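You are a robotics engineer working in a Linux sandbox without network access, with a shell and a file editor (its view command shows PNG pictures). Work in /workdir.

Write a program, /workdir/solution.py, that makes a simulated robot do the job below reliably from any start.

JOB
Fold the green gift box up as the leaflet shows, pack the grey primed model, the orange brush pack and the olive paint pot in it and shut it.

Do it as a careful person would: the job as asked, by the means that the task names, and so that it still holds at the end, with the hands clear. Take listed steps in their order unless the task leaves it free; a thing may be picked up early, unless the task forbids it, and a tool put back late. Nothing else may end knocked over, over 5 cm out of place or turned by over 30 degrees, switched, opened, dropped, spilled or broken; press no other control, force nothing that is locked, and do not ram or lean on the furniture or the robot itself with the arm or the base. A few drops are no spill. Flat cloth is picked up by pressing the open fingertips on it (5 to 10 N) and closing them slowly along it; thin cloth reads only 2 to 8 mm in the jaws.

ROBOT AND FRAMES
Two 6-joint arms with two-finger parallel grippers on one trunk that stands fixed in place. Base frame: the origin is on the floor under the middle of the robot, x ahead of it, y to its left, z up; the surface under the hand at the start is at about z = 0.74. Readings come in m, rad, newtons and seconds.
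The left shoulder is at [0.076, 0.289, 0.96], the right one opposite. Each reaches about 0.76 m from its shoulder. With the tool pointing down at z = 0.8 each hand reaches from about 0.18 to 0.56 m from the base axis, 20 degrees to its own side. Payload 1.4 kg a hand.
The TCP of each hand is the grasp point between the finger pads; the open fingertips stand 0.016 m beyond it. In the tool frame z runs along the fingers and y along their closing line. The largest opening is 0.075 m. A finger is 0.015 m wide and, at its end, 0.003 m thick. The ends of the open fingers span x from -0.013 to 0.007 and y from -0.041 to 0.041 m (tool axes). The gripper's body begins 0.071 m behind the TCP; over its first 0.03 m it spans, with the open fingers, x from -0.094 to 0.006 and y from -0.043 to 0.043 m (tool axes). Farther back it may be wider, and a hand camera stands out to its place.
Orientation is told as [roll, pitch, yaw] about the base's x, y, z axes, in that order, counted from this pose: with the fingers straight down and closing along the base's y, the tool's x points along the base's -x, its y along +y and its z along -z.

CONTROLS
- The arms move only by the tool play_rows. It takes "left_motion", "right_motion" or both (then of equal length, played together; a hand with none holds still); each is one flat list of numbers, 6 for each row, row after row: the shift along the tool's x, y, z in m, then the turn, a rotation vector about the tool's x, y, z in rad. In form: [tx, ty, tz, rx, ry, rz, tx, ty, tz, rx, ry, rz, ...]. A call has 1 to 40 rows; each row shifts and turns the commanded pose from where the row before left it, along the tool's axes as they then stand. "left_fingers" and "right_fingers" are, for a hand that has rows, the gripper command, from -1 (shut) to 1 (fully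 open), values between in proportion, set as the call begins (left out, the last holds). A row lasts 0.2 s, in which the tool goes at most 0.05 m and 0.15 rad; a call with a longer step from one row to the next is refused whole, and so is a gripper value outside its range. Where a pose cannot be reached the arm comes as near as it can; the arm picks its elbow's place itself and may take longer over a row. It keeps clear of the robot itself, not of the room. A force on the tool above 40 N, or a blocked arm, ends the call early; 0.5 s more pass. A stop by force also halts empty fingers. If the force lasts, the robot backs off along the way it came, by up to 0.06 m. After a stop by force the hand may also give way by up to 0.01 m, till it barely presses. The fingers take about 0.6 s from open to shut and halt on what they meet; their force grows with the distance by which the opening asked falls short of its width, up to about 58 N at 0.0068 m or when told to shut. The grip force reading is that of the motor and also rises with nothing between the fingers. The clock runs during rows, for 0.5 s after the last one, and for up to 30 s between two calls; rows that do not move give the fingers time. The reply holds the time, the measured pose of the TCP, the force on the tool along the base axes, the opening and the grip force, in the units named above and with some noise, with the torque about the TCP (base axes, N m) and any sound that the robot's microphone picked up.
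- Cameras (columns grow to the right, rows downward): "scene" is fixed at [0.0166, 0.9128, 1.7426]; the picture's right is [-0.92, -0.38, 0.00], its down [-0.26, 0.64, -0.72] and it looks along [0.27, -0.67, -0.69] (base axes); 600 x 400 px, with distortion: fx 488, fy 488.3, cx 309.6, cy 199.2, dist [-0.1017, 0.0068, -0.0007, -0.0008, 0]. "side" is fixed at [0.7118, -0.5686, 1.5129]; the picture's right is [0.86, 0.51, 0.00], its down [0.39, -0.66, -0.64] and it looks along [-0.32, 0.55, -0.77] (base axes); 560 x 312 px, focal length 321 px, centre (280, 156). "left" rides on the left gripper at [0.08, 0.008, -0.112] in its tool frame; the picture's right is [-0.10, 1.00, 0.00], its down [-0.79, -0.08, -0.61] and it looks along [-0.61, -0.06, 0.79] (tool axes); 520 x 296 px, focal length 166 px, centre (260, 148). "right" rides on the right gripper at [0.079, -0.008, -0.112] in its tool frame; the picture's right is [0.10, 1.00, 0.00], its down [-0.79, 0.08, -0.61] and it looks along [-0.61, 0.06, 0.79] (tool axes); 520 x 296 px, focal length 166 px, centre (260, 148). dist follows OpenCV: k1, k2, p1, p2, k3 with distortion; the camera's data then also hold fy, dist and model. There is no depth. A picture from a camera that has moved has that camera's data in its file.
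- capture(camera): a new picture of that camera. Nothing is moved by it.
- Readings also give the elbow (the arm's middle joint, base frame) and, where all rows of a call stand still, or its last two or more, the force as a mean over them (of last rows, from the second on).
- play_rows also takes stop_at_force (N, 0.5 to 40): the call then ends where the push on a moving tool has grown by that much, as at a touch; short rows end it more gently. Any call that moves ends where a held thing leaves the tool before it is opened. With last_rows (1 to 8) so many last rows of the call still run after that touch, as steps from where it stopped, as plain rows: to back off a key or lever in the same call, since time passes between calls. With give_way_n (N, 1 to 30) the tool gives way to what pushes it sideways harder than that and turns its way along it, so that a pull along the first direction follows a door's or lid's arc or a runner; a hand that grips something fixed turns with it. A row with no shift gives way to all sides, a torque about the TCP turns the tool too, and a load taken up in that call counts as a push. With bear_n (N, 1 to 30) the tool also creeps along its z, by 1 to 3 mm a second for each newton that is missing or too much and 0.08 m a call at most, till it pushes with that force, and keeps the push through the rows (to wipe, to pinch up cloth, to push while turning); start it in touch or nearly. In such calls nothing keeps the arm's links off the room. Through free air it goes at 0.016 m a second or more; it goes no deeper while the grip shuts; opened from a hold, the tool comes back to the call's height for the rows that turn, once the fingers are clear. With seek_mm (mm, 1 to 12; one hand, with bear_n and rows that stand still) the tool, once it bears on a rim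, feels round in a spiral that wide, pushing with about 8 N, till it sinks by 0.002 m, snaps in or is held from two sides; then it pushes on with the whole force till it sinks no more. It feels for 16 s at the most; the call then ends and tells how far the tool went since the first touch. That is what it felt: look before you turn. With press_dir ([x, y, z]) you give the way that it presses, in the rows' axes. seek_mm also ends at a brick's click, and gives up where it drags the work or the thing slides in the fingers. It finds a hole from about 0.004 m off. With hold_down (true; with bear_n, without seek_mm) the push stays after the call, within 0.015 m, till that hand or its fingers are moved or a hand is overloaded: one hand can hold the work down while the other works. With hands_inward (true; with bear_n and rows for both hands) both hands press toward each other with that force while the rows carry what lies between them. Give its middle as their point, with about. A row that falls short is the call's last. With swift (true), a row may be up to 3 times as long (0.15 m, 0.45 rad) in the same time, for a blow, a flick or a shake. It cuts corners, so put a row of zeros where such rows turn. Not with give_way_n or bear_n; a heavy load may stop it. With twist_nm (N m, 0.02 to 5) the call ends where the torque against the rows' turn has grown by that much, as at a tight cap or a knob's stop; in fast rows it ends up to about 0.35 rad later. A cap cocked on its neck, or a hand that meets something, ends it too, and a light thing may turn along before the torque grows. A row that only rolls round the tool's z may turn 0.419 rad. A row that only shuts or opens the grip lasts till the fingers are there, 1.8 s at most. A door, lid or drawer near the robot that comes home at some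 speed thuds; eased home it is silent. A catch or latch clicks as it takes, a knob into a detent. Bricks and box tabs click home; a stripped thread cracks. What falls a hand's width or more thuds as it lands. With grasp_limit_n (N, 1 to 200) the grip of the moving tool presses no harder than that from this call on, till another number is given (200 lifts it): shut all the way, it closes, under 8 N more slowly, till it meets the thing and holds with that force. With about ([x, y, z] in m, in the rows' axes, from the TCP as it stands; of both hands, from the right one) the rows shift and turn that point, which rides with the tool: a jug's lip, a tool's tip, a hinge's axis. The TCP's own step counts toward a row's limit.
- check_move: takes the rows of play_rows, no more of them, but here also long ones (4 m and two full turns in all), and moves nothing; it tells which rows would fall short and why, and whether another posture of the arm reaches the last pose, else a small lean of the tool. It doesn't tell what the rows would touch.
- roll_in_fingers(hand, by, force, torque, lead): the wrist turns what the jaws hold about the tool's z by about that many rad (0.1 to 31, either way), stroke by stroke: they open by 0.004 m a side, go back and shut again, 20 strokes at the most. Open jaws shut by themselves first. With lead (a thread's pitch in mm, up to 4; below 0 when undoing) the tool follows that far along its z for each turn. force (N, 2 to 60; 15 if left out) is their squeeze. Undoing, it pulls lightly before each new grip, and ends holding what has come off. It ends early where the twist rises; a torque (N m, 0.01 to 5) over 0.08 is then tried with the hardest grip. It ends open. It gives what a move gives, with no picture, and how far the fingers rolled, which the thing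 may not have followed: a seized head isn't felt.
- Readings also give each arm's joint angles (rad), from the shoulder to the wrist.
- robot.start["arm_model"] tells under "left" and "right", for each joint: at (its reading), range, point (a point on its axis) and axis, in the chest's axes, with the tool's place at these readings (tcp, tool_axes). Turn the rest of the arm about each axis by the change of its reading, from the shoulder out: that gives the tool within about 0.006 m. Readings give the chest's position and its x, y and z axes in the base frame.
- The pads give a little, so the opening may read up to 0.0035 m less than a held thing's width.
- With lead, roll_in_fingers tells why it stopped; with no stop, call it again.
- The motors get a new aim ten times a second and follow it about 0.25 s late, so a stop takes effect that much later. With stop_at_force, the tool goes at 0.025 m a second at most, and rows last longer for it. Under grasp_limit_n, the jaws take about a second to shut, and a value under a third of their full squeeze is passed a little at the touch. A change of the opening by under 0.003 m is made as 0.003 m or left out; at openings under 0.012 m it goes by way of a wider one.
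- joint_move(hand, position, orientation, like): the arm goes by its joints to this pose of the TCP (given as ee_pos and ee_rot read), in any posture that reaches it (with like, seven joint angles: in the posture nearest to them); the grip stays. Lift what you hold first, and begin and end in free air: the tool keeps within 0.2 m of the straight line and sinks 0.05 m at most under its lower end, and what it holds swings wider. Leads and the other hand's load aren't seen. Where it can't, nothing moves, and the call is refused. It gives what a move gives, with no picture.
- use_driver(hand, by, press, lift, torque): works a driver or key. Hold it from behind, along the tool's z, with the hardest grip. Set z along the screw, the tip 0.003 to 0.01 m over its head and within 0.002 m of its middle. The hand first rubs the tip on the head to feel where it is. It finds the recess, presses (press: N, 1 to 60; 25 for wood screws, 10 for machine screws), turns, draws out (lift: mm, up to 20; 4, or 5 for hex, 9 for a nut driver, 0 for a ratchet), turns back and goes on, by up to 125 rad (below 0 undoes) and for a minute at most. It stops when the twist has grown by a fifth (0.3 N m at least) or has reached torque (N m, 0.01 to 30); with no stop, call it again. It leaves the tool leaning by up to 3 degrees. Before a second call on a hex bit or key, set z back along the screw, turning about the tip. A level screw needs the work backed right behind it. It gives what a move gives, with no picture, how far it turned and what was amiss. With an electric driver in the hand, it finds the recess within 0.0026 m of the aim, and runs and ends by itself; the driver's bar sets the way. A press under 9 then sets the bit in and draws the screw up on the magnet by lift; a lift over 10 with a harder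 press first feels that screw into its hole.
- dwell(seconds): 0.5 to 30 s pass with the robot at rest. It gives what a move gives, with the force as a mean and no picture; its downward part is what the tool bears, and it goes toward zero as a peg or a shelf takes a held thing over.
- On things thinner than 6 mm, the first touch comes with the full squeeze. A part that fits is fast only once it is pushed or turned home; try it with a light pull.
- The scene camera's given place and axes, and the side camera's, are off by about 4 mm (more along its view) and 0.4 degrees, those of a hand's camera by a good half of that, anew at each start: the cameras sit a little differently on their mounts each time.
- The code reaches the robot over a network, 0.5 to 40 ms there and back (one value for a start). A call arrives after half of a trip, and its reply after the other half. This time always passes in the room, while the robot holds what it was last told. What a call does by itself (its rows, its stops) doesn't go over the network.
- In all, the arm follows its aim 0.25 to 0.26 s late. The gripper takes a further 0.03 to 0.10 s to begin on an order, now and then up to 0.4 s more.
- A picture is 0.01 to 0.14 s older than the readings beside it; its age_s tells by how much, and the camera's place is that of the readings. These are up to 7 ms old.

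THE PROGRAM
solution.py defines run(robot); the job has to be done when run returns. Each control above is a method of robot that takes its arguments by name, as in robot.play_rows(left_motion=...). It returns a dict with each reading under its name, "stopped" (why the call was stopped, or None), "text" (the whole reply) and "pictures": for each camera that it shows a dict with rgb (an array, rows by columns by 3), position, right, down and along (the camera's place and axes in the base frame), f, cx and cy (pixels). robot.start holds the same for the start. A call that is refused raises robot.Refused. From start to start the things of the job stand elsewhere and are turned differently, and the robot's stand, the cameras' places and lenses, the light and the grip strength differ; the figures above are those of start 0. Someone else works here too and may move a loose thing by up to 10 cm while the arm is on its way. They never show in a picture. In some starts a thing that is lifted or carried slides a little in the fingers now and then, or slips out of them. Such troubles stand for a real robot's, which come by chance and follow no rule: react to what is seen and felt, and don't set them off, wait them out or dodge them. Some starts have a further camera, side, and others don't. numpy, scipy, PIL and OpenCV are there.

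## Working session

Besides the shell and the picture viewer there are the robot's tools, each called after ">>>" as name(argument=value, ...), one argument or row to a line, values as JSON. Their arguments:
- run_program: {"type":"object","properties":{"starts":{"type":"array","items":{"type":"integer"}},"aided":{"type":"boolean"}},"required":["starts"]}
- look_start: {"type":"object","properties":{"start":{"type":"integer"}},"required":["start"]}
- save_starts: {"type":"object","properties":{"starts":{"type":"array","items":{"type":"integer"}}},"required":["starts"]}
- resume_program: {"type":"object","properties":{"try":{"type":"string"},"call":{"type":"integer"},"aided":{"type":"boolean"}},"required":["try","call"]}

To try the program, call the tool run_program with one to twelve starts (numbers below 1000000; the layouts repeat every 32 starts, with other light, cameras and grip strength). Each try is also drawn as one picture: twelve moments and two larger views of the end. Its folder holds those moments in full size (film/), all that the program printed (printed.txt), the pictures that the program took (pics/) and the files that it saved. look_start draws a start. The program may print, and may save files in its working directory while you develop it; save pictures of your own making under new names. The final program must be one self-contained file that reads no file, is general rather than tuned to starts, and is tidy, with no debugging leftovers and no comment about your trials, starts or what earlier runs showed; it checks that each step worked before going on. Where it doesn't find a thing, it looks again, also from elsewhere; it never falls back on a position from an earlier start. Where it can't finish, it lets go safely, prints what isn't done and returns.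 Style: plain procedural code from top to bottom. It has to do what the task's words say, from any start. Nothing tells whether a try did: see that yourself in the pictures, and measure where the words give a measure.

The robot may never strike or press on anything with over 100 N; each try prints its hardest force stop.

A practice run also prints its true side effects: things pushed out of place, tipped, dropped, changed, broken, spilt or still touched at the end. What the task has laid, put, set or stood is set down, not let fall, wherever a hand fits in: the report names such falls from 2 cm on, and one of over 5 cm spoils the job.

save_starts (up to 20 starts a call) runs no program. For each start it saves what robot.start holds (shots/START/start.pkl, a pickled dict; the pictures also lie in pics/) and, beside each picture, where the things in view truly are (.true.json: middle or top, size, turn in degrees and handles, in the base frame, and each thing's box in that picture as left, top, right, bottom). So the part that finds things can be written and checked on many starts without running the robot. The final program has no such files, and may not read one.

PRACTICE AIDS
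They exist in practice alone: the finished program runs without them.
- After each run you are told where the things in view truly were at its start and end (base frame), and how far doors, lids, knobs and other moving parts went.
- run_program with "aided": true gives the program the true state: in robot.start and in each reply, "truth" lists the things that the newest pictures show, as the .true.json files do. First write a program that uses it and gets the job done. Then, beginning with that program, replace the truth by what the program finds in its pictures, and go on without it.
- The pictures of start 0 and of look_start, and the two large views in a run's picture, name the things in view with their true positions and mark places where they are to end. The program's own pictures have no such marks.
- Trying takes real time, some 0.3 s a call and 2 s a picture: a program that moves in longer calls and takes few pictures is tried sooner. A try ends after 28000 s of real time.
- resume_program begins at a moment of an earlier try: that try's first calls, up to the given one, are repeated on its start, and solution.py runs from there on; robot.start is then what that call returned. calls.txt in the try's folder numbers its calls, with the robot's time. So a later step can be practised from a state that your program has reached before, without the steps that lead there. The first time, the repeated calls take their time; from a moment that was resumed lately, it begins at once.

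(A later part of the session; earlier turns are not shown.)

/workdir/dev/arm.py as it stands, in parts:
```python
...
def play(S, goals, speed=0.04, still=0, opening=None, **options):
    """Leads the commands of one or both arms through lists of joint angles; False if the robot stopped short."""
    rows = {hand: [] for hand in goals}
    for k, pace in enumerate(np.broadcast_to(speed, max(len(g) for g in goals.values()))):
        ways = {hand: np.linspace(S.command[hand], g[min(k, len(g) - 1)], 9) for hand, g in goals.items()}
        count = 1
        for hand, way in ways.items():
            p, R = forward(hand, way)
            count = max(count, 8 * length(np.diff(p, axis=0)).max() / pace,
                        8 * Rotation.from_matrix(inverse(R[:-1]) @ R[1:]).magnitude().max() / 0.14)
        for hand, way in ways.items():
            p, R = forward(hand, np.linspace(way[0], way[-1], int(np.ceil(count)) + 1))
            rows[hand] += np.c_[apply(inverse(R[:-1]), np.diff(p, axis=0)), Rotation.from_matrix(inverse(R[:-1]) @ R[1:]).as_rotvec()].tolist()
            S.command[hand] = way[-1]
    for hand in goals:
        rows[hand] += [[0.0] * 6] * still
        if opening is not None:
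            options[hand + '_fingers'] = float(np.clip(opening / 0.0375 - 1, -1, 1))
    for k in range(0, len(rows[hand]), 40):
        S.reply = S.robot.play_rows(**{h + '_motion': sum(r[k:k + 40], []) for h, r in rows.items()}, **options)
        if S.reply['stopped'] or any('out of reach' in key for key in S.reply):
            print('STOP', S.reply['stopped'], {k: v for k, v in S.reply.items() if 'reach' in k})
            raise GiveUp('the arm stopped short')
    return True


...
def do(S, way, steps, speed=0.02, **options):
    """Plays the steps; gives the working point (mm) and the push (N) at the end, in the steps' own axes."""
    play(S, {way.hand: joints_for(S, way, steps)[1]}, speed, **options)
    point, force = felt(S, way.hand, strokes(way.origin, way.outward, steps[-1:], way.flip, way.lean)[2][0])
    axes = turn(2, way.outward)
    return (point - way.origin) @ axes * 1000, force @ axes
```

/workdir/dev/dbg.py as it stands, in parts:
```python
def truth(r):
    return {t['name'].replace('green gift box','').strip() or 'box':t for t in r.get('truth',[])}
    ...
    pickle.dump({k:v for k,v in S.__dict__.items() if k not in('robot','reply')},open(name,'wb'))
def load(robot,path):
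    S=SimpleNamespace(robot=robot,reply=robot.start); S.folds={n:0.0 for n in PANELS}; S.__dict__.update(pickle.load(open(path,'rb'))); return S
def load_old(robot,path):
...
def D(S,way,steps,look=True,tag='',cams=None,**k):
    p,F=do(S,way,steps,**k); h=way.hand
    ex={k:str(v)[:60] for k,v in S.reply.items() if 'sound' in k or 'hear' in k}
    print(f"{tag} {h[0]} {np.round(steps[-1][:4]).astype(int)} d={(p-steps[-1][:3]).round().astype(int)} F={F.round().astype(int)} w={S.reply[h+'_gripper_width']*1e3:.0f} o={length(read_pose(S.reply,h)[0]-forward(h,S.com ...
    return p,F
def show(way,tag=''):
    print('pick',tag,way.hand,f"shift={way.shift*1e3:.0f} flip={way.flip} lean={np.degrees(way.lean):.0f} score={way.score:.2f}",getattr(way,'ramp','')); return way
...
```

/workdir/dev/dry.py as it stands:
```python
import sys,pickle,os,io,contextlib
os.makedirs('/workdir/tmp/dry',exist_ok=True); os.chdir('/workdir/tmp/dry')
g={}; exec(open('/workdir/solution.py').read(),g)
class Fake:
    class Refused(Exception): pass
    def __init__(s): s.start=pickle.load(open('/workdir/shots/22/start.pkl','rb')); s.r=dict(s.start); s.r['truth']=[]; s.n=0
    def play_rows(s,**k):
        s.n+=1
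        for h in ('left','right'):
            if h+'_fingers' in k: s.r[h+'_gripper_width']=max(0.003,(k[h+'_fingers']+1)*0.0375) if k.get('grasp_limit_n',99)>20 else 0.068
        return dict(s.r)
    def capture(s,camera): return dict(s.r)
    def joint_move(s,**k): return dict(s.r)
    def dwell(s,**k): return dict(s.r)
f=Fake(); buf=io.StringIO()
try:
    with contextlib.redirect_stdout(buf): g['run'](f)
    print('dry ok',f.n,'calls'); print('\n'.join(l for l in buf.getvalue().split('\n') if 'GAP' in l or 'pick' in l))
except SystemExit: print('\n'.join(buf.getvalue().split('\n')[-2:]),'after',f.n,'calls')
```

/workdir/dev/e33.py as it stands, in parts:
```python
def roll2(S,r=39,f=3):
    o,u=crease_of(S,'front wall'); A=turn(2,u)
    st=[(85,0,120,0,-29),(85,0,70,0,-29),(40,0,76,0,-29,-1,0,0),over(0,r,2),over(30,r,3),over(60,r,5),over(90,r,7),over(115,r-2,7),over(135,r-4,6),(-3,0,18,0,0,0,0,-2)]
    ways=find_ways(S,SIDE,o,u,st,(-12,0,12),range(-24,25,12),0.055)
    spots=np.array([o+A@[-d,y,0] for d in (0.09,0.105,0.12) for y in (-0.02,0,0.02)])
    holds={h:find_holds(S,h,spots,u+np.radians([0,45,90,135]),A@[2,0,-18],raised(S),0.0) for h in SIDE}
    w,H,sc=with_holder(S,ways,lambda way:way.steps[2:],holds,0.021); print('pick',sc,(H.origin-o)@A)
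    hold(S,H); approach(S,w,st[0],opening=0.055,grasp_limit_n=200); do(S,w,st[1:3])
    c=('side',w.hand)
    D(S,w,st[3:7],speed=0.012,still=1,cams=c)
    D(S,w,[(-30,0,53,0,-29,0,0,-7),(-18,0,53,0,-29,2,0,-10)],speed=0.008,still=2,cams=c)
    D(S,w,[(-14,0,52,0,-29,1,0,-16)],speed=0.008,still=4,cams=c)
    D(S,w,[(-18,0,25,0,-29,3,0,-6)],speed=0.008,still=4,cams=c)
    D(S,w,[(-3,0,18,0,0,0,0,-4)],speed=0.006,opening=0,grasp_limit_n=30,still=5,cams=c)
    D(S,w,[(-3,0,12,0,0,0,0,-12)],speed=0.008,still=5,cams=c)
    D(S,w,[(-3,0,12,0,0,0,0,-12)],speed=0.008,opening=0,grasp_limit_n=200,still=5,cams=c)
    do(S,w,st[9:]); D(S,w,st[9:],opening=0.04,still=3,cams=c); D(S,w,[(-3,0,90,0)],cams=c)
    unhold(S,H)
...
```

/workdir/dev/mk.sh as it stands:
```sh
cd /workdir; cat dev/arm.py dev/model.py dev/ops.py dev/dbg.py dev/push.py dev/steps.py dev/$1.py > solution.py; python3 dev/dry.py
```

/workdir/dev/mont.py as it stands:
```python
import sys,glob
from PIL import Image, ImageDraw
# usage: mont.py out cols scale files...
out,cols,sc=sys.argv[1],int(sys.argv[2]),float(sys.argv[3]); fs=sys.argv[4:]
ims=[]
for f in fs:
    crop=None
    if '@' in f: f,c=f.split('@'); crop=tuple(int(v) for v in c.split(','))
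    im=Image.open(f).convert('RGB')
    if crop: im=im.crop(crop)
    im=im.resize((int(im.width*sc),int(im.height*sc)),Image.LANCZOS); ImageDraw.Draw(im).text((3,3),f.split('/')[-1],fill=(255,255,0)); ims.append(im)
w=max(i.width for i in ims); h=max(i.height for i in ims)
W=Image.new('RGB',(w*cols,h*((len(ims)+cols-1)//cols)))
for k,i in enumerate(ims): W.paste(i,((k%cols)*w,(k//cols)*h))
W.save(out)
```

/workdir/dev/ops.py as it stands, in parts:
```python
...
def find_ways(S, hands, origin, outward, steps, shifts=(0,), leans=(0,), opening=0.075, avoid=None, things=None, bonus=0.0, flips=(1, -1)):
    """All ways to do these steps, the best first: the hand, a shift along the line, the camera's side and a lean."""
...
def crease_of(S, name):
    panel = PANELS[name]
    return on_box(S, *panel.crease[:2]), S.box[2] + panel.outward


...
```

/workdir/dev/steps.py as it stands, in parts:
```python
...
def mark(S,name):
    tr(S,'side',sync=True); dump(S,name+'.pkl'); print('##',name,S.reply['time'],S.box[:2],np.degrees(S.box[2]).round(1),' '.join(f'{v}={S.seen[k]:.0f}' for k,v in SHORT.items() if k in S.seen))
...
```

View /workdir/runs/070_start22/film.png

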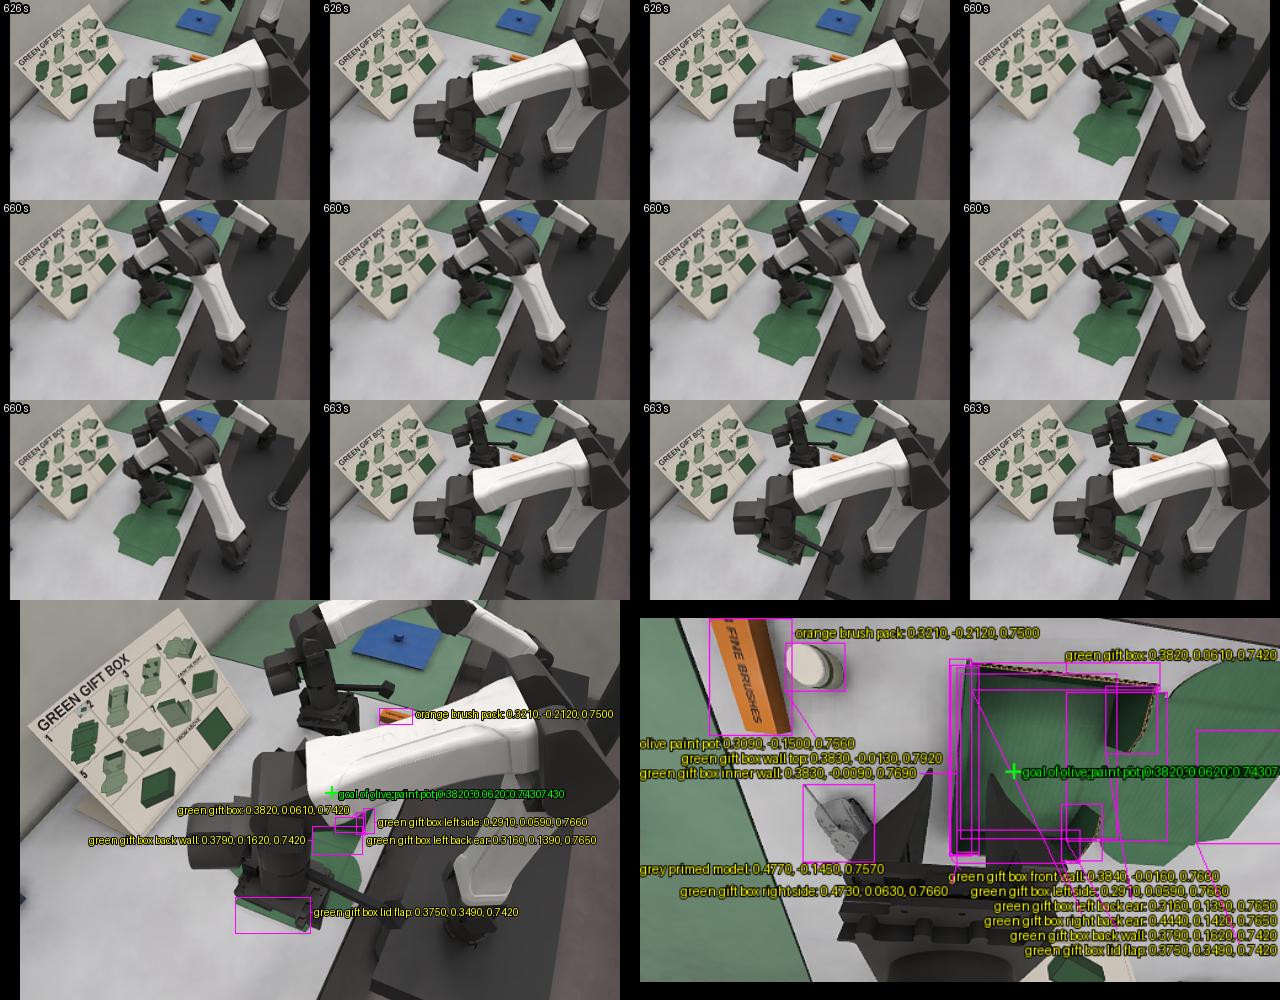

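```bash
cd /workdir; python3 - <<'EOF'
import re
s=open('dev/arm.py').read()
s=s.replace("""        if S.reply['stopped'] or any(""","""        for line in S.reply['text'].split('\\n'):
            if any(word in line.lower() for word in ('click', 'thud', 'sound', 'microph', 'heard', 'crack')):
                print('SOUND', S.reply['time'], line[:160])
        if S.reply['stopped'] or any(""")
open('dev/arm.py','w').write(s)
EOF
cat >> dev/e33.py <<'EOF'
    print(S.reply['text']); print(list(S.reply))
    for t in S.robot.capture(camera='side')['truth']:
        if 'wall' in t['name'] or t['name']=='green gift box': print(t)
EOF
sh dev/mk.sh e33; cat runs/068_start22/printed.txt | tail -22
```

```text
dry ok 17 calls
pick 1.0 [-0.12 -0.02  0.  ]
pick 1.0 [-0.12 -0.02  0.  ]
 r [-30 0 26 0] d=[11 3 -8] F=[3 -1 -2] w=55 o=23   RB=77 FW=90 WT=73 IW=88 box=[ 2 -1  0 -1]
 r [-3 0 18 0] d=[-1 2 0] F=[0 -1 -2] w=14 o=7   IW=100
 r [-3 0 9 0] d=[0 2 8] F=[-1 -1 -14] w=9 o=45   WT=70 IW=111
 r [-3 0 9 0] d=[0 3 8] F=[0 -1 -10] w=9 o=32  
 r [-3 0 6 0] d=[0 2 12] F=[-1 -1 -23] w=9 o=72  
['stopped', 'text', 'time', 'chest position', 'chest axes', 'truth', 'pictures']
 r [-3 0 18 0] d=[-2 1 0] F=[0 -1 -2] w=40 o=7   FW=87 WT=59 IW=94
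 r [-3 0 90 0] d=[3 -2 -1] F=[0 0 0] w=40 o=3   FW=52 WT=40 IW=65
## d 663.1 [0.383 0.051] -1.8 LS=92 RS=90 LF=90 RF=88 LB=78 RB=77 FW=52 WT=40 IW=65 BW=0 LID=0 LW=3
```

>>> resume_program(
  try="067_start22",
  call=288,
  aided=true,
)

```text
start 22: the program ran to its end; ended at 663 s after 38 calls; force stops 0; side effects: none; picture: runs/071_start22/film.png
truly, at the start (base frame, m): green gift box middle [0.38, 0.076, 0.741], turned 2.0 degrees; grey primed model middle [0.477, -0.145, 0.757], turned -62.0 degrees; green gift box inside top [0.38, 0.078, 0.743], turned 2.0 degrees; orange brush pack middle [0.321, -0.212, 0.75], turned 0.0 degrees; olive paint pot middle [0.309, -0.15, 0.756], turned -64.0 degrees; green gift box left side middle [0.264, 0.073, 0.741], turned to 0.0 degrees (shut 90.0, open 0.0); green gift box left back ear middle [0.261, 0.173, 0.741], turned to 0.0 degrees (shut 90.0, open 0.0); green gift box back wall middle [0.377, 0.177, 0.741], turned to -0.0 degrees (shut 90.0, open 0.0); green gift box inner wall middle [0.384, -0.081, 0.741], turned to -0.0 degrees (shut 90.0, open 0.0); green gift box wall top middle [0.383, -0.053, 0.741], turned to -0.0 degrees (shut 90.0, open 0.0); green gift box left front ear middle [0.267, -0.03, 0.741], turned to -0.0 degrees (shut 90.0, open 0.0); green gift box front wall middle [0.383, -0.025, 0.741], turned to -0.0 degrees (shut 90.0, open 0.0); green gift box left lid wing middle [0.268, 0.273, 0.741], turned to 0.0 degrees (shut 90.0, open 0.0); green gift box lid middle [0.374, 0.273, 0.741], turned to 0.0 degrees (shut 90.0, open 0.0); green gift box right side middle [0.496, 0.079, 0.741], turned to 0.0 degrees (shut 90.0, open 0.0); green gift box right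 back ear middle [0.493, 0.18, 0.741], turned to 0.0 degrees (shut 90.0, open 0.0)
truly, at the end (base frame, m): green gift box middle [0.381, 0.061, 0.742], turned 1.0 degrees; grey primed model middle [0.477, -0.145, 0.757], turned -62.0 degrees; green gift box inside top [0.381, 0.062, 0.743], turned 1.0 degrees; orange brush pack middle [0.321, -0.212, 0.75], turned 0.0 degrees; olive paint pot middle [0.309, -0.15, 0.756], turned -64.0 degrees; green gift box wall top middle [0.383, -0.013, 0.792], turned to 70.0 degrees (shut 90.0, open 0.0); green gift box inner wall middle [0.382, -0.009, 0.769], turned to 108.7 degrees (shut 90.0, open 0.0); green gift box front wall middle [0.383, -0.016, 0.766], turned to 89.8 degrees (shut 90.0, open 0.0); green gift box left front ear middle [0.321, -0.014, 0.765], turned to 89.6 degrees (shut 90.0, open 0.0); green gift box right front ear middle [0.444, -0.011, 0.765], turned to 89.6 degrees (shut 90.0, open 0.0); green gift box left side middle [0.29, 0.059, 0.766], turned to 91.6 degrees (shut 90.0, open 0.0); green gift box right side middle [0.472, 0.063, 0.766], turned to 91.6 degrees (shut 90.0, open 0.0); green gift box left back ear middle [0.315, 0.138, 0.765], turned to 77.2 degrees (shut 90.0, open 0.0); green gift box right back ear middle [0.443, 0.142, 0.765], turned to 77.0 degrees (shut 90.0, open 0.0); green gift box back wall middle [0.379, 0.162, 0.742], turned to 0.0 degrees (shut 90.0, open 0.0); green gift box lid flap middle [0.374, 0.349, 0.742], turned to 0.1 degrees (shut 90.0, open 0.0)
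truly, parts that move: green gift box left side turns from 90 (shut) to 0 (open) degrees: 0 at the start, 0 to 91.7 on the way, 91.6 at the end; green gift box left back ear turns from 90 (shut) to 0 (open) degrees: 0 at the start, 0 to 77.2 on the way, 77.2 at the end; green gift box back wall turns from 90 (shut) to 0 (open) degrees: -0 at the start, -0 to -0 on the way, 0 at the end; green gift box inner wall turns from 90 (shut) to 0 (open) degrees: -0 at the start, -0 to 110.4 on the way, 108.7 at the end; green gift box wall top turns from 90 (shut) to 0 (open) degrees: -0 at the start, -0 to 80.6 on the way, 70 at the end; green gift box left front ear turns from 90 (shut) to 0 (open) degrees: -0 at the start, -0 to 89.7 on the way, 89.6 at the end; green gift box front wall turns from 90 (shut) to 0 (open) degrees: -0 at the start, -0 to 90.2 on the way, 89.8 at the end; green gift box left lid wing turns from 90 (shut) to 0 (open) degrees: 0 at the start, 0 to 1.2 on the way, 1.2 at the end
7   WT=70 IW=110 box=[ 2 -3 -1 -1]
 r [-3 0 12 0] d=[2 3 -1] F=[0 -1 -12] w=9 o=36  
 r [-3 0 12 0] d=[2 3 -1] F=[0 -1 -12] w=9 o=36  
 r [-3 0 18 0] d=[2 2 -6] F=[0 -1 0] w=40 o=2   IW=109
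 r [-3 0 90 0] d=[4 -2 -3] F=[0 0 1] w=40 o=5  
## d 662.6 [0.383 0.049] -1.8 LS=92 RS=92 LF=90 RF=90 LB=78 RB=76 FW=90 WT=70 IW=109 BW=0 LID=0 LW=3
time: 662.6
left_ee_pos: [0.2522, 0.4168, 0.9488]
left_ee_rot: [0.005, 0.004, 0.005]
left_contact_force: [-1.6, -0.9, -1.7]
left_wrist_torque: [0.01, -0.08, 0.01]
left_gripper_width: 0.0
left_grasp_force: 32.0
left_joint angles: [-0.457, -0.023, 0.0, 1.972, 1.192, 1.576, -0.452]
left_elbow: [0.072, 0.306, 1.2238]
right_ee_pos: [0.3695, -0.0075, 0.8472]
right_ee_rot: [0.023, 0.167, 0.052]
right_contact_force: [0.3, 1.0, 0.2]
right_wrist_torque: [0.0, -0.04, 0.02]
right_gripper_width: 0.0397
right_grasp_force: 0.1
right_joint angles: [0.654, 0.979, 0.0, 0.951, 1.337, 1.457, 0.597]
right_elbow: [0.25, -0.154, 1.1071]
left joints allow a turn about the tool's z of: [1.571, -2.618]
chest position: [-0.0001, -0.0, 0.9599]
chest axes: [[1.0, 0.0, 0.0], [0.0, 1.0, 0.0], [0.0, 0.0, 1.0]]
['stopped', 'text', 'time', 'left_ee_pos', 'left_ee_rot', 'left_contact_force', 'left_wrist_torque', 'left_gripper_width', 'left_grasp_force', 'left_joint angles', 'left_elbow', 'right_ee_pos', 'right_ee_rot', 'right_contact_force', 'right_wrist_torque', 'right_gripper_width', 'right_grasp_force', 'right_joint angles', 'right_elbow', "left joints allow a turn about the tool's z of", 'chest position', 'chest axes', 'truth', 'pictures']
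{'name': 'green gift box', 'centre': [0.381, 0.061, 0.742], 'size': [0.183, 0.153, 0.003], 'yaw': 1.0, 'tilt': 0, 'foot_top_z': [0.74, 0.743]}
{'name': 'green gift box wall top', 'centre': [0.383, -0.013, 0.792], 'moves': 'turns', 'axis': [-1.0, -0.02, 0.0], 'pivot': [0.383, -0.016, 0.791], 'now': 70.0, 'shut_open': [90.0, 0.0]}
{'name': 'green gift box inner wall', 'centre': [0.382, -0.009, 0.769], 'handles': [[0.382, -0.009, 0.753]], 'moves': 'turns', 'axis': [-1.0, -0.02, 0.0], 'pivot': [0.382, -0.01, 0.793], 'now': 108.7, 'shut_open': [90.0, 0.0]}
{'name': 'green gift box front wall', 'centre': [0.383, -0.016, 0.766], 'moves': 'turns', 'axis': [-1.0, -0.02, 0.0], 'pivot': [0.383, -0.016, 0.741], 'now': 89.8, 'shut_open': [90.0, 0.0]}
{'name': 'green gift box back wall', 'centre': [0.379, 0.162, 0.742], 'moves': 'turns', 'axis': [1.0, 0.02, 0.0], 'pivot': [0.379, 0.137, 0.742], 'now': 0.0, 'shut_open': [90.0, 0.0]}
```

```bash
cd /workdir; head -14 runs/071_start22/printed.txt | cut -c1-200; grep -h SOUND runs/071_start22/printed.txt
```

```text
pick 1.0 [-0.12 -0.02  0.  ]
 r [-43 0 51 0] d=[2 3 -6] F=[0 0 -5] w=55 o=19   RB=76 FW=90 WT=70 IW=31
 r [-18 0 53 0] d=[-14 5 -16] F=[5 0 -4] w=56 o=38   WT=74 IW=46
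 r [-14 0 52 0] d=[-1 5 -34] F=[3 0 -5] w=55 o=29   WT=80 IW=86
 r [-18 0 25 0] d=[3 5 -8] F=[3 -1 -3] w=55 o=26  
 r [-3 0 18 0] d=[2 2 -6] F=[0 -1 -2] w=9 o=7   WT=70 IW=110 box=[ 2 -3 -1 -1]
 r [-3 0 12 0] d=[2 3 -1] F=[0 -1 -12] w=9 o=36  
 r [-3 0 12 0] d=[2 3 -1] F=[0 -1 -12] w=9 o=36  
 r [-3 0 18 0] d=[2 2 -6] F=[0 -1 0] w=40 o=2   IW=109
 r [-3 0 90 0] d=[4 -2 -3] F=[0 0 1] w=40 o=5  
## d 662.6 [0.383 0.049] -1.8 LS=92 RS=92 LF=90 RF=90 LB=78 RB=76 FW=90 WT=70 IW=109 BW=0 LID=0 LW=3
time: 662.6
left_ee_pos: [0.2522, 0.4168, 0.9488]
left_ee_rot: [0.005, 0.004, 0.005]
```

```bash
cd /workdir; python3 - <<'EOF'
s=open('dev/arm.py').read()
a=s.index("        for line in S.reply['text'].split"); b=s.index("        if S.reply['stopped'] or any(")
s=s[:a]+s[b:]
open('dev/arm.py','w').write(s)
s=open('dev/dbg.py').read()
s=s.replace("def load(robot,path):\n","""class Spy:
    def __init__(s,r): s.r=r; s.start=r.start; s.Refused=r.Refused
    def __getattr__(s,n):
        def f(**k):
            r=getattr(s.r,n)(**k)
            for l in r.get('text','').split('\\n'):
                if l.strip() and not l.startswith(('time','left_','right_','chest','left joints','right joints','truth')): print('  >>',n,r.get('time'),l[:150])
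            return r
        return f
def load(robot,path):
    robot=Spy(robot)
""")
open('dev/dbg.py','w').write(s)
s=open('dev/e33.py').read()
s=s[:s.index("    print(S.reply['text'])")]
s=s.replace("""    D(S,w,[(-3,0,12,0,0,0,0,-12)],speed=0.008,still=5,cams=c)
    D(S,w,[(-3,0,12,0,0,0,0,-12)],speed=0.008,opening=0,grasp_limit_n=200,still=5,cams=c)
""","")
open('dev/e33.py','w').write(s)
EOF
sh dev/mk.sh e33
```

```text
dry ok 15 calls
pick 1.0 [-0.12 -0.02  0.  ]
```

>>> resume_program(
  try="067_start22",
  call=288,
  aided=true,
)

```text
start 22: the program ran to its end; ended at 659 s after 31 calls; force stops 0; side effects: none; picture: runs/072_start22/film.png
truly, at the start (base frame, m): green gift box middle [0.38, 0.076, 0.741], turned 2.0 degrees; grey primed model middle [0.477, -0.145, 0.757], turned -62.0 degrees; green gift box inside top [0.38, 0.078, 0.743], turned 2.0 degrees; orange brush pack middle [0.321, -0.212, 0.75], turned 0.0 degrees; olive paint pot middle [0.309, -0.15, 0.756], turned -64.0 degrees; green gift box left side middle [0.264, 0.073, 0.741], turned to 0.0 degrees (shut 90.0, open 0.0); green gift box left back ear middle [0.261, 0.173, 0.741], turned to 0.0 degrees (shut 90.0, open 0.0); green gift box back wall middle [0.377, 0.177, 0.741], turned to -0.0 degrees (shut 90.0, open 0.0); green gift box inner wall middle [0.384, -0.081, 0.741], turned to -0.0 degrees (shut 90.0, open 0.0); green gift box wall top middle [0.383, -0.053, 0.741], turned to -0.0 degrees (shut 90.0, open 0.0); green gift box left front ear middle [0.267, -0.03, 0.741], turned to -0.0 degrees (shut 90.0, open 0.0); green gift box front wall middle [0.383, -0.025, 0.741], turned to -0.0 degrees (shut 90.0, open 0.0); green gift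 box left lid wing middle [0.268, 0.273, 0.741], turned to 0.0 degrees (shut 90.0, open 0.0); green gift box lid middle [0.374, 0.273, 0.741], turned to 0.0 degrees (shut 90.0, open 0.0); green gift box right side middle [0.496, 0.079, 0.741], turned to 0.0 degrees (shut 90.0, open 0.0); green gift box right back ear middle [0.493, 0.18, 0.741], turned to 0.0 degrees (shut 90.0, open 0.0)
truly, at the end (base frame, m): green gift box middle [0.381, 0.06, 0.742], turned 1.0 degrees; grey primed model middle [0.477, -0.145, 0.757], turned -62.0 degrees; green gift box inside top [0.381, 0.062, 0.743], turned 1.0 degrees; orange brush pack middle [0.321, -0.212, 0.75], turned 0.0 degrees; olive paint pot middle [0.309, -0.15, 0.756], turned -64.0 degrees; green gift box inner wall middle [0.383, -0.022, 0.793], turned to 61.3 degrees (shut 90.0, open 0.0); green gift box wall top middle [0.384, -0.046, 0.784], turned to 50.5 degrees (shut 90.0, open 0.0); green gift box front wall middle [0.384, -0.032, 0.761], turned to 52.2 degrees (shut 90.0, open 0.0); green gift box left front ear middle [0.322, -0.015, 0.765], turned to 88.5 degrees (shut 90.0, open 0.0); green gift box right front ear middle [0.445, -0.013, 0.766], turned to 87.5 degrees (shut 90.0, open 0.0); green gift box left side middle [0.291, 0.058, 0.766], turned to 91.5 degrees (shut 90.0, open 0.0); green gift box right side middle [0.473, 0.062, 0.766], turned to 90.1 degrees (shut 90.0, open 0.0); green gift box left back ear middle [0.316, 0.138, 0.765], turned to 77.2 degrees (shut 90.0, open 0.0); green gift box right back ear middle [0.444, 0.142, 0.766], turned to 75.7 degrees (shut 90.0, open 0.0); green gift box back wall middle [0.379, 0.161, 0.742], turned to 0.0 degrees (shut 90.0, open 0.0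); green gift box lid flap middle [0.375, 0.349, 0.742], turned to 0.1 degrees (shut 90.0, open 0.0)
truly, parts that move: green gift box left side turns from 90 (shut) to 0 (open) degrees: 0 at the start, 0 to 91.7 on the way, 91.5 at the end; green gift box left back ear turns from 90 (shut) to 0 (open) degrees: 0 at the start, 0 to 77.2 on the way, 77.2 at the end; green gift box back wall turns from 90 (shut) to 0 (open) degrees: -0 at the start, -0 to -0 on the way, 0 at the end; green gift box inner wall turns from 90 (shut) to 0 (open) degrees: -0 at the start, -0 to 110.5 on the way, 61.3 at the end; green gift box wall top turns from 90 (shut) to 0 (open) degrees: -0 at the start, -0 to 91.1 on the way, 50.5 at the end; green gift box left front ear turns from 90 (shut) to 0 (open) degrees: -0 at the start, -0 to 89.7 on the way, 88.5 at the end; green gift box front wall turns from 90 (shut) to 0 (open) degrees: -0 at the start, -0 to 90.1 on the way, 52.2 at the end; green gift box left lid wing turns from 90 (shut) to 0 (open) degrees: 0 at the start, 0 to 1.2 on the way, 1.2 at the end
  >> capture None taken
pick 1.0 [-0.12 -0.02  0.  ]
  >> capture None taken
  >> capture None taken
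 r [-43 0 51 0] d=[2 3 -6] F=[0 -1 -5] w=55 o=18   RB=76 FW=90 WT=71 IW=29 box=[ 2 -1  0 -1]
  >> capture None taken
  >> capture None taken
 r [-18 0 53 0] d=[-14 5 -16] F=[5 0 -4] w=56 o=38   WT=79 IW=40
  >> capture None taken
  >> capture None taken
 r [-14 0 52 0] d=[-4 5 -31] F=[3 0 -6] w=55 o=34   WT=90 IW=67
  >> capture None taken
  >> capture None taken
 r [-18 0 25 0] d=[1 5 -7] F=[3 -1 -4] w=55 o=28   IW=70
  >> capture None taken
  >> capture None taken
 r [-3 0 18 0] d=[-1 2 -4] F=[1 0 -2] w=16 o=9   WT=75 IW=94 box=[ 2 -4 -1 -1]
  >> capture None taken
  >> capture None taken
 r [-3 0 18 0] d=[3 2 -3] F=[0 -1 -1] w=40 o=3   WT=70 IW=108
  >> capture None taken
  >> capture None taken
 r [-3 0 90 0] d=[3 -2 -3] F=[0 0 1] w=40 o=4  
  >> capture None taken
## d 658.6 [0.383 0.048] -1.8 LS=92 RS=90 LF=90 RF=88 LB=78 RB=76 FW=52 WT=50 IW=61 BW=0 LID=0 LW=3
```

```bash
cd /workdir; sed -i "s/'right joints','truth'/'right joints','truth','taken'/" dev/dbg.py; ls runs/070_start22/pics | grep png | tail -12; ls runs/067_start22/pics | grep png | tail -30 | tr '\n' ' '; cat dev/vis.py | head -60
```

```text
356_right.png
358_side.png
359_right.png
361_side.png
362_right.png
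364_side.png
365_right.png
368_side.png
369_right.png
371_side.png
372_right.png
376_side.png
301_side.png 302_left.png 307_side.png 308_right.png 311_side.png 312_right.png 315_side.png 316_right.png 327_side.png 331_left.png 335_side.png 343_side.png 344_right.png 346_side.png 347_right.png 349_side.png 350_right.png 352_side.png 353_right.png 355_side.png 356_right.png 358_side.png 359_right.png 361_side.png 362_right.png 364_side.png 365_right.png 367_side.png 368_right.png 371_side.png TOP=0.0028
HALF=np.array([(0,-178),(33,-178),(34,-181),(66,-181),(67,-178),(85,-178),(88,-132),(88,-126),(91,-126),(91,-74),(94,-74),(94,-132),(127,-132),(138,-112),(138,-74),(139.5,-74),(139.5,74),(138,74),(138,111),(127,131),(94,131),(94,76),(90,76),(90,126),(87,126),(87,133),(97,137),(108,148),(118,163),(126,177),(126,247),(87,261),(87,269),(82,269),(70,309),(0,309)])*1e-3
def outline_samples(step=0.005):
    P=[];N=[];I=[]
    for i,(a,b) in enumerate(zip(HALF[:-1],HALF[1:])):
        L=np.linalg.norm(b-a)
        if L<0.008 or (0.089<a[0]<0.095 and abs(a[0]-b[0])<1e-4): continue
        d=(b-a)/L
        for s in np.linspace(0.003,L-0.003,max(1,int(L/step))):
            for m in (1,-1): P.append((a+d*s)*[m,1]); N.append([m*d[1],-d[0]]); I.append(i)
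    return np.array(P),np.array(N),np.array(I)
def cam_pose(c): 
    R=np.array([c['right'],c['down'],c['along']],float).T; U,_,V=np.linalg.svd(R)
    return np.array(c['position'],float),U@V
def project(c,Pc):
    z=np.maximum(Pc[...,2],1e-3); x=Pc[...,0]/z; y=Pc[...,1]/z
    if 'dist' in c:
        k1,k2,p1,p2,k3=c['dist']; r=np.minimum(x*x+y*y,1.5); g=1+k1*r+k2*r*r+k3*r**3
        x,y=x*g+2*p1*x*y+p2*(r+2*x*x), y*g+p1*(r+2*y*y)+2*p2*x*y
    return np.stack([c['f']*x+c['cx']-0.5,c.get('fy',c['f'])*y+c['cy']-0.5],-1)
def sample(im,uv): return cv2.remap(im,uv[...,0].astype(np.float32),uv[...,1].astype(np.float32),cv2.INTER_LINEAR,borderMode=cv2.BORDER_CONSTANT,borderValue=0)
def layers(c):
    im=c['rgb'].astype(np.float32); sm=cv2.GaussianBlur(im,(0,0),0.8)
    green=(sm[...,1]-np.maximum(sm[...,0],sm[...,2]))/(sm[...,1]+15)
    return green,np.ascontiguousarray(0.5*(im[...,0]+im[...,2]))
def find_edges(c,lay,A,Bq,reach):
    green,lum=lay; a=project(c,A); t=project(c,Bq[0])-a; t/=np.linalg.norm(t,axis=1,keepdims=True)+1e-9
    n=np.c_[t[:,1],-t[:,0]]; n*=np.sign(np.sum(n*(project(c,Bq[1])-a),1))[:,None]
    s=np.arange(-reach-4,reach+4.1,0.5); uv=a[:,None]+n[:,None]*s[None,:,None]
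    G=sample(green,uv); Lm=sample(lum,uv); k=np.arange(8,len(s)-8)
    grad=(Lm[:,k+2]-Lm[:,k-2])/(Lm[:,k+5]+20)
    ok=(np.maximum(G[:,k-5],G[:,k-8])>0.13)&(G[:,k+6]<0.09)&(Lm[:,k+5]>1.35*Lm[:,k-5])
    sc=grad*ok*(1-0.3*np.abs(s[k])/reach); j=sc.argmax(1); r=np.arange(len(a)); good=(sc[r,j]>0.15)&(A[:,2]>0.03)
    j=k[j]; lo=np.min([Lm[r,j-d] for d in (2,3,4,5)],0); hi=Lm[r,j+5]
    w=np.clip((np.stack([Lm[r,j+d] for d in range(-3,4)],1)-lo[:,None])/(hi-lo+1e-6)[:,None],0,1)
    off=s[j]+0.5*(3.5-w.sum(1))
    return a+n*off[:,None],n,good
def fit_flat(c,p,R,reaches=(30,20,12,7,4,3,2,2)):
    """p,R: camera in the box frame"""
    P,N,I=outline_samples(); lay=layers(c)
    for reach in reaches:
        z=np.where(np.sum((p[:2]-P)*N,1)>0,0.0,TOP); X=np.c_[P,z]
        f=lambda X,p=p,R=R:(X-p)@R
        q,n,good=find_edges(c,lay,f(X),(f(X+np.c_[-N[:,1],N[:,0],0*z]*1e-3),f(X+np.c_[N,0*z]*1e-3)),reach)
        if good.sum()<12: return None
        for it in range(4):
            res=lambda d:np.sum((project(c,(X[good]-p-d[:3])@(Rot.from_rotvec(d[3:]).as_matrix()@R))-q[good])*n[good],1)
            r=res(np.zeros(6)); J=np.stack([(res(np.eye(6)[i]*1e-5)-r)/1e-5 for i in range(6)],1)
            w=1/(1+(r/max(0.4,reach/4))**2)**2; H=J.T@(J*w[:,None])+np.diag([1e3]*3+[30]*3)*reach
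            d=-np.linalg.solve(H,J.T@(w*r)); p=p+d[:3]; R=Rot.from_rotvec(d[3:]).as_matrix()@R
    return dict(p=p,R=R,n=int((np.abs(r)<1).sum()),rms=float(np.sqrt(np.sum(w*r*r)/w.sum())),H=H,r=r,I=I[good],q=q[good],X=X[good],nn=n[good])
```

```bash
cd /workdir; python3 dev/mont.py tmp/m.png 2 1.6 runs/070_start22/pics/347_right.png runs/070_start22/pics/356_right.png runs/070_start22/pics/372_right.png runs/070_start22/pics/376_side.png; ls runs/005_start22/pics | grep png | tr '\n' ' '
```

```text
000_left.png 000_right.png 000_scene.png 000_side.png 003_left.png 006_left.png 008_left.png 011_left.png 013_left.png 018_right.png 021_right.png 023_right.png 026_right.png 028_right.png 
```

View /workdir/tmp/m.png

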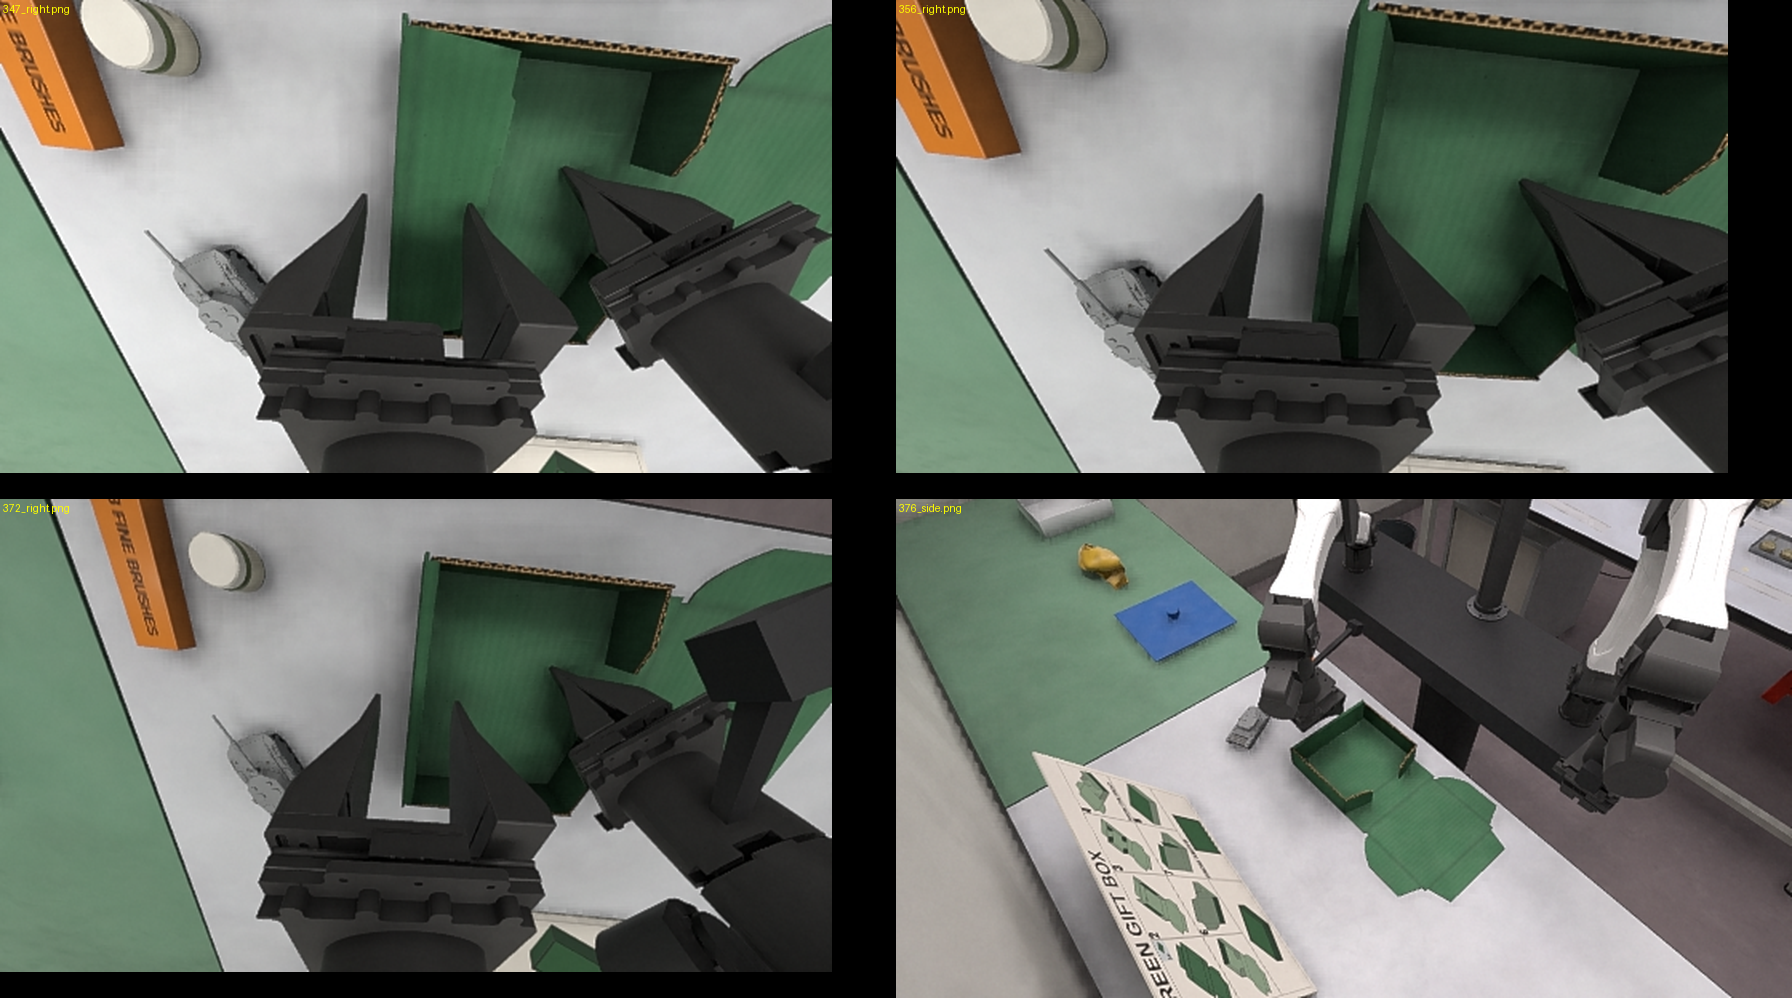

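```bash
cd /workdir; python3 dev/mont.py tmp/m.png 2 1.7 runs/005_start22/pics/018_right.png runs/005_start22/pics/023_right.png runs/005_start22/pics/028_right.png runs/005_start22/pics/011_left.png
```

```text
(no output)
```

View /workdir/tmp/m.png

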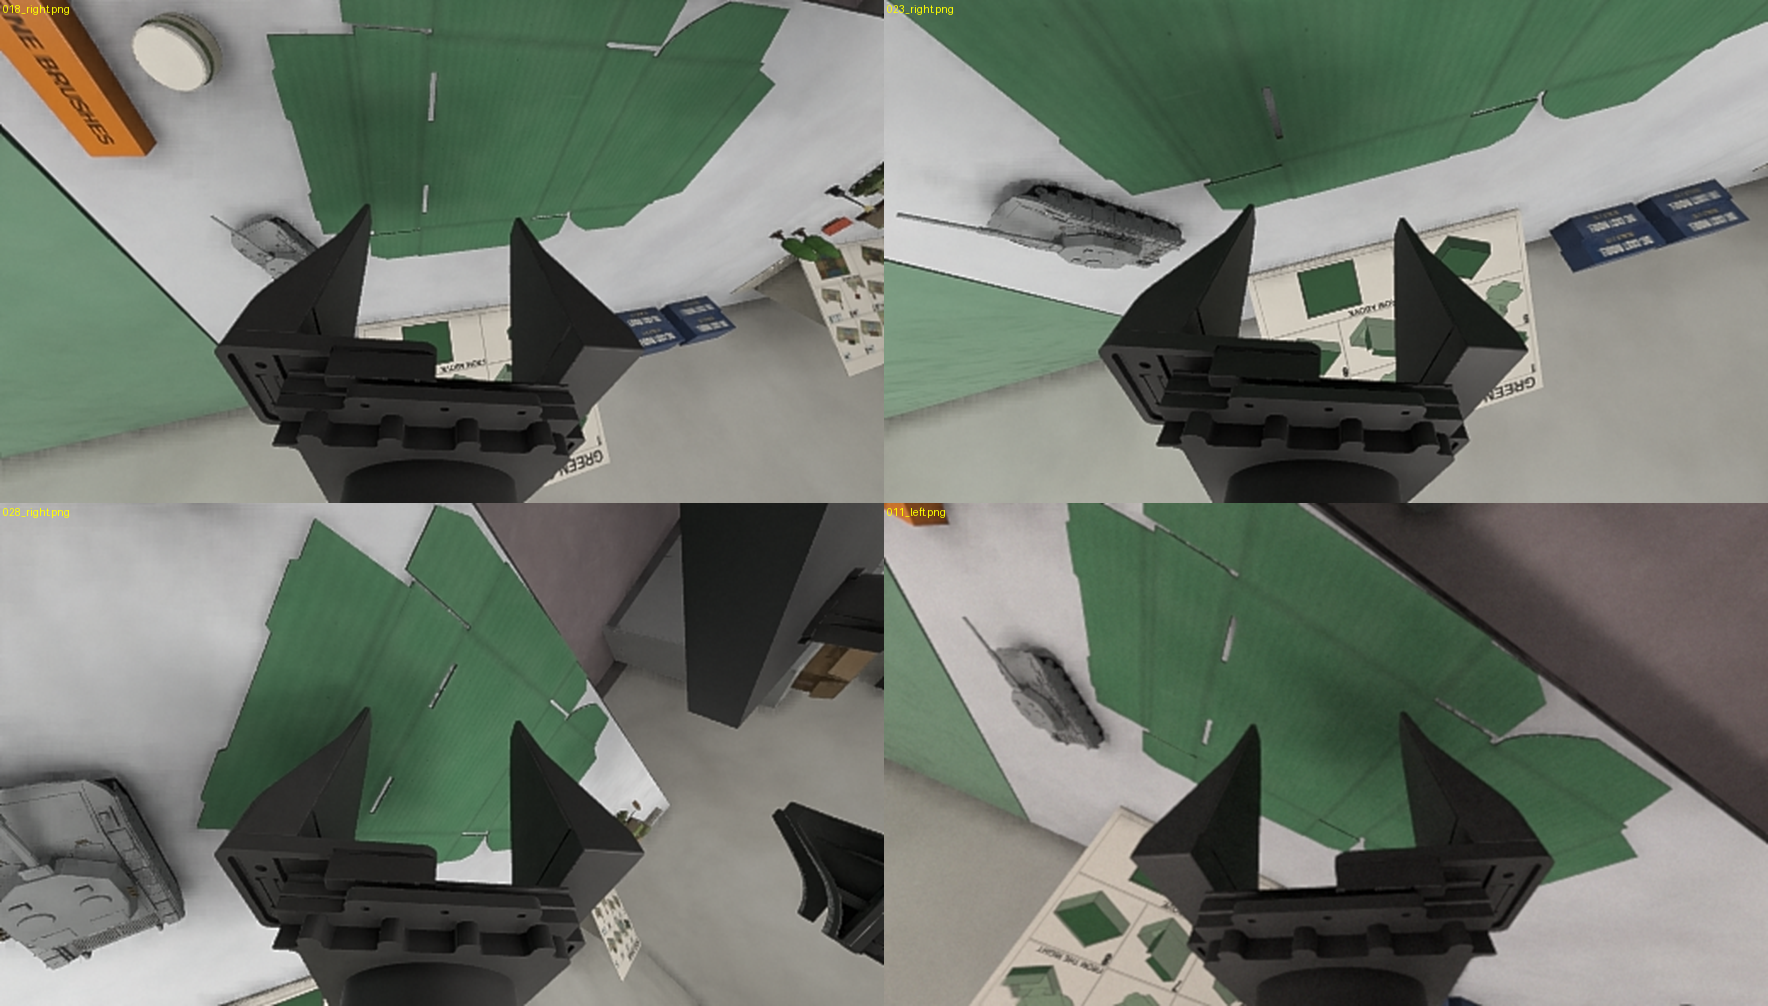

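```bash
cd /workdir; tail -2 runs/071_start22/calls.txt; cat > dev/e34.py <<'EOF'
def ang(S,*c):
    d={}
    for cam in c: d.update(truth(S.robot.capture(camera=cam)))
    print('   ',[d[k]['now'] if k in d else None for k in ('front wall','wall top','inner wall')],[d[k]['pivot'][2] for k in ('wall top','inner wall') if k in d])
def run(robot):
    S=load(robot,'/workdir/runs/071_start22/d.pkl'); ang(S,'side')
    o,u=crease_of(S,'front wall')
    st=[(-4,0,75,0),(-4,0,53,0),(-4,0,52,0,0,0,0,-10),(-4,0,52,0,0,0,0,-20),(-4,0,52,0,0,0,0,-28)]
    w=show(find_ways(S,['right'],o,u,st,(0,),range(-24,25,12),0.0)[0])
    do(S,w,st[:1],opening=0,grasp_limit_n=200,still=3); ang(S,'side','right')
    for k in range(1,5):
        D(S,w,st[k:k+1],speed=0.008,still=3,look=False); ang(S,'side','right')
    D(S,w,st[1::-1],look=False); ang(S,'side','right')
    S.robot.dwell(seconds=20); ang(S,'side','right')
    mark(S,'d')
EOF
sh dev/mk.sh e34
```

```text
325 662.6 s capture
326 662.6 s capture
dry ok 6 calls
pick  right shift=0 flip=-1 lean=0 score=1.00 
```

>>> resume_program(
  try="071_start22",
  call=325,
  aided=true,
)

```text
start 22: the program ran to its end; ended at 694 s after 23 calls; force stops 0; side effects: none; picture: runs/073_start22/film.png
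truly, at the start (base frame, m): green gift box middle [0.38, 0.076, 0.741], turned 2.0 degrees; grey primed model middle [0.477, -0.145, 0.757], turned -62.0 degrees; green gift box inside top [0.38, 0.078, 0.743], turned 2.0 degrees; orange brush pack middle [0.321, -0.212, 0.75], turned 0.0 degrees; olive paint pot middle [0.309, -0.15, 0.756], turned -64.0 degrees; green gift box left side middle [0.264, 0.073, 0.741], turned to 0.0 degrees (shut 90.0, open 0.0); green gift box left back ear middle [0.261, 0.173, 0.741], turned to 0.0 degrees (shut 90.0, open 0.0); green gift box back wall middle [0.377, 0.177, 0.741], turned to -0.0 degrees (shut 90.0, open 0.0); green gift box inner wall middle [0.384, -0.081, 0.741], turned to -0.0 degrees (shut 90.0, open 0.0); green gift box wall top middle [0.383, -0.053, 0.741], turned to -0.0 degrees (shut 90.0, open 0.0); green gift box left front ear middle [0.267, -0.03, 0.741], turned to -0.0 degrees (shut 90.0, open 0.0); green gift box front wall middle [0.383, -0.025, 0.741], turned to -0.0 degrees (shut 90.0, open 0.0); green gift box left lid wing middle [0.268, 0.273, 0.741], turned to 0.0 degrees (shut 90.0, open 0.0); green gift box lid middle [0.374, 0.273, 0.741], turned to 0.0 degrees (shut 90.0, open 0.0); green gift box right side middle [0.496, 0.079, 0.741], turned to 0.0 degrees (shut 90.0, open 0.0); green gift box right back ear middle [0.493, 0.18, 0.741], turned to 0.0 degrees (shut 90.0, open 0.0)
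truly, at the end (base frame, m): green gift box middle [0.381, 0.061, 0.742], turned 1.0 degrees; grey primed model middle [0.477, -0.145, 0.757], turned -62.0 degrees; green gift box inside top [0.381, 0.062, 0.743], turned 1.0 degrees; orange brush pack middle [0.321, -0.212, 0.75], turned 0.0 degrees; olive paint pot middle [0.309, -0.15, 0.756], turned -64.0 degrees; green gift box wall top middle [0.383, -0.013, 0.791], turned to 80.8 degrees (shut 90.0, open 0.0); green gift box inner wall middle [0.382, -0.009, 0.767], turned to 98.3 degrees (shut 90.0, open 0.0); green gift box front wall middle [0.383, -0.016, 0.766], turned to 89.5 degrees (shut 90.0, open 0.0); green gift box left front ear middle [0.321, -0.014, 0.765], turned to 89.6 degrees (shut 90.0, open 0.0); green gift box right front ear middle [0.444, -0.011, 0.765], turned to 89.6 degrees (shut 90.0, open 0.0); green gift box left side middle [0.29, 0.059, 0.766], turned to 91.6 degrees (shut 90.0, open 0.0); green gift box right side middle [0.472, 0.063, 0.766], turned to 91.5 degrees (shut 90.0, open 0.0); green gift box left back ear middle [0.315, 0.138, 0.765], turned to 77.2 degrees (shut 90.0, open 0.0); green gift box right back ear middle [0.443, 0.142, 0.765], turned to 77.0 degrees (shut 90.0, open 0.0); green gift box back wall middle [0.379, 0.162, 0.742], turned to -0.0 degrees (shut 90.0, open 0.0); green gift box lid flap middle [0.374, 0.349, 0.742], turned to 0.1 degrees (shut 90.0, open 0.0)
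truly, parts that move: green gift box left side turns from 90 (shut) to 0 (open) degrees: 0 at the start, 0 to 91.7 on the way, 91.6 at the end; green gift box left back ear turns from 90 (shut) to 0 (open) degrees: 0 at the start, 0 to 77.2 on the way, 77.2 at the end; green gift box back wall turns from 90 (shut) to 0 (open) degrees: -0 at the start, -0 to -0 on the way, -0 at the end; green gift box inner wall turns from 90 (shut) to 0 (open) degrees: -0 at the start, -0 to 110.4 on the way, 98.3 at the end; green gift box wall top turns from 90 (shut) to 0 (open) degrees: -0 at the start, -0 to 80.8 on the way, 80.8 at the end; green gift box left front ear turns from 90 (shut) to 0 (open) degrees: -0 at the start, -0 to 89.7 on the way, 89.6 at the end; green gift box front wall turns from 90 (shut) to 0 (open) degrees: -0 at the start, -0 to 90.2 on the way, 89.5 at the end; green gift box left lid wing turns from 90 (shut) to 0 (open) degrees: 0 at the start, 0 to 1.2 on the way, 1.2 at the end
    [89.8, 70.0, 108.7] [0.791, 0.793]
pick  right shift=0 flip=-1 lean=0 score=1.00 
    [89.8, 70.0, 108.7] [0.791, 0.793]
 r [-4 0 53 0] d=[-1 0 4] F=[0 0 -1] w=0 o=4  
    [89.8, 70.0, 108.7] [0.791, 0.793]
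 r [-4 0 52 0] d=[1 -1 -1] F=[0 0 -10] w=0 o=28  
    [89.7, 74.4, 104.4] [0.791, 0.792]
  >> play_rows 669.9 heard: click, click
 r [-4 0 52 0] d=[1 -1 -1] F=[0 0 -19] w=0 o=57 {'heard': 'click, click'} 
    [89.5, 80.8, 98.3] [0.79, 0.792]
 r [-4 0 52 0] d=[2 -3 -2] F=[0 0 -27] w=0 o=79  
    [89.5, 80.8, 98.3] [0.79, 0.792]
 r [-4 0 75 0] d=[1 -1 -3] F=[0 0 1] w=0 o=3  
    [89.5, 80.8, 98.3] [0.791, 0.792]
    [89.5, 80.8, 98.3] [0.791, 0.792]
## d 673.8 [0.383 0.049] -1.8 LS=92 RS=92 LF=90 RF=90 LB=78 RB=76 FW=90 WT=81 IW=98 BW=0 LID=0 LW=3
```

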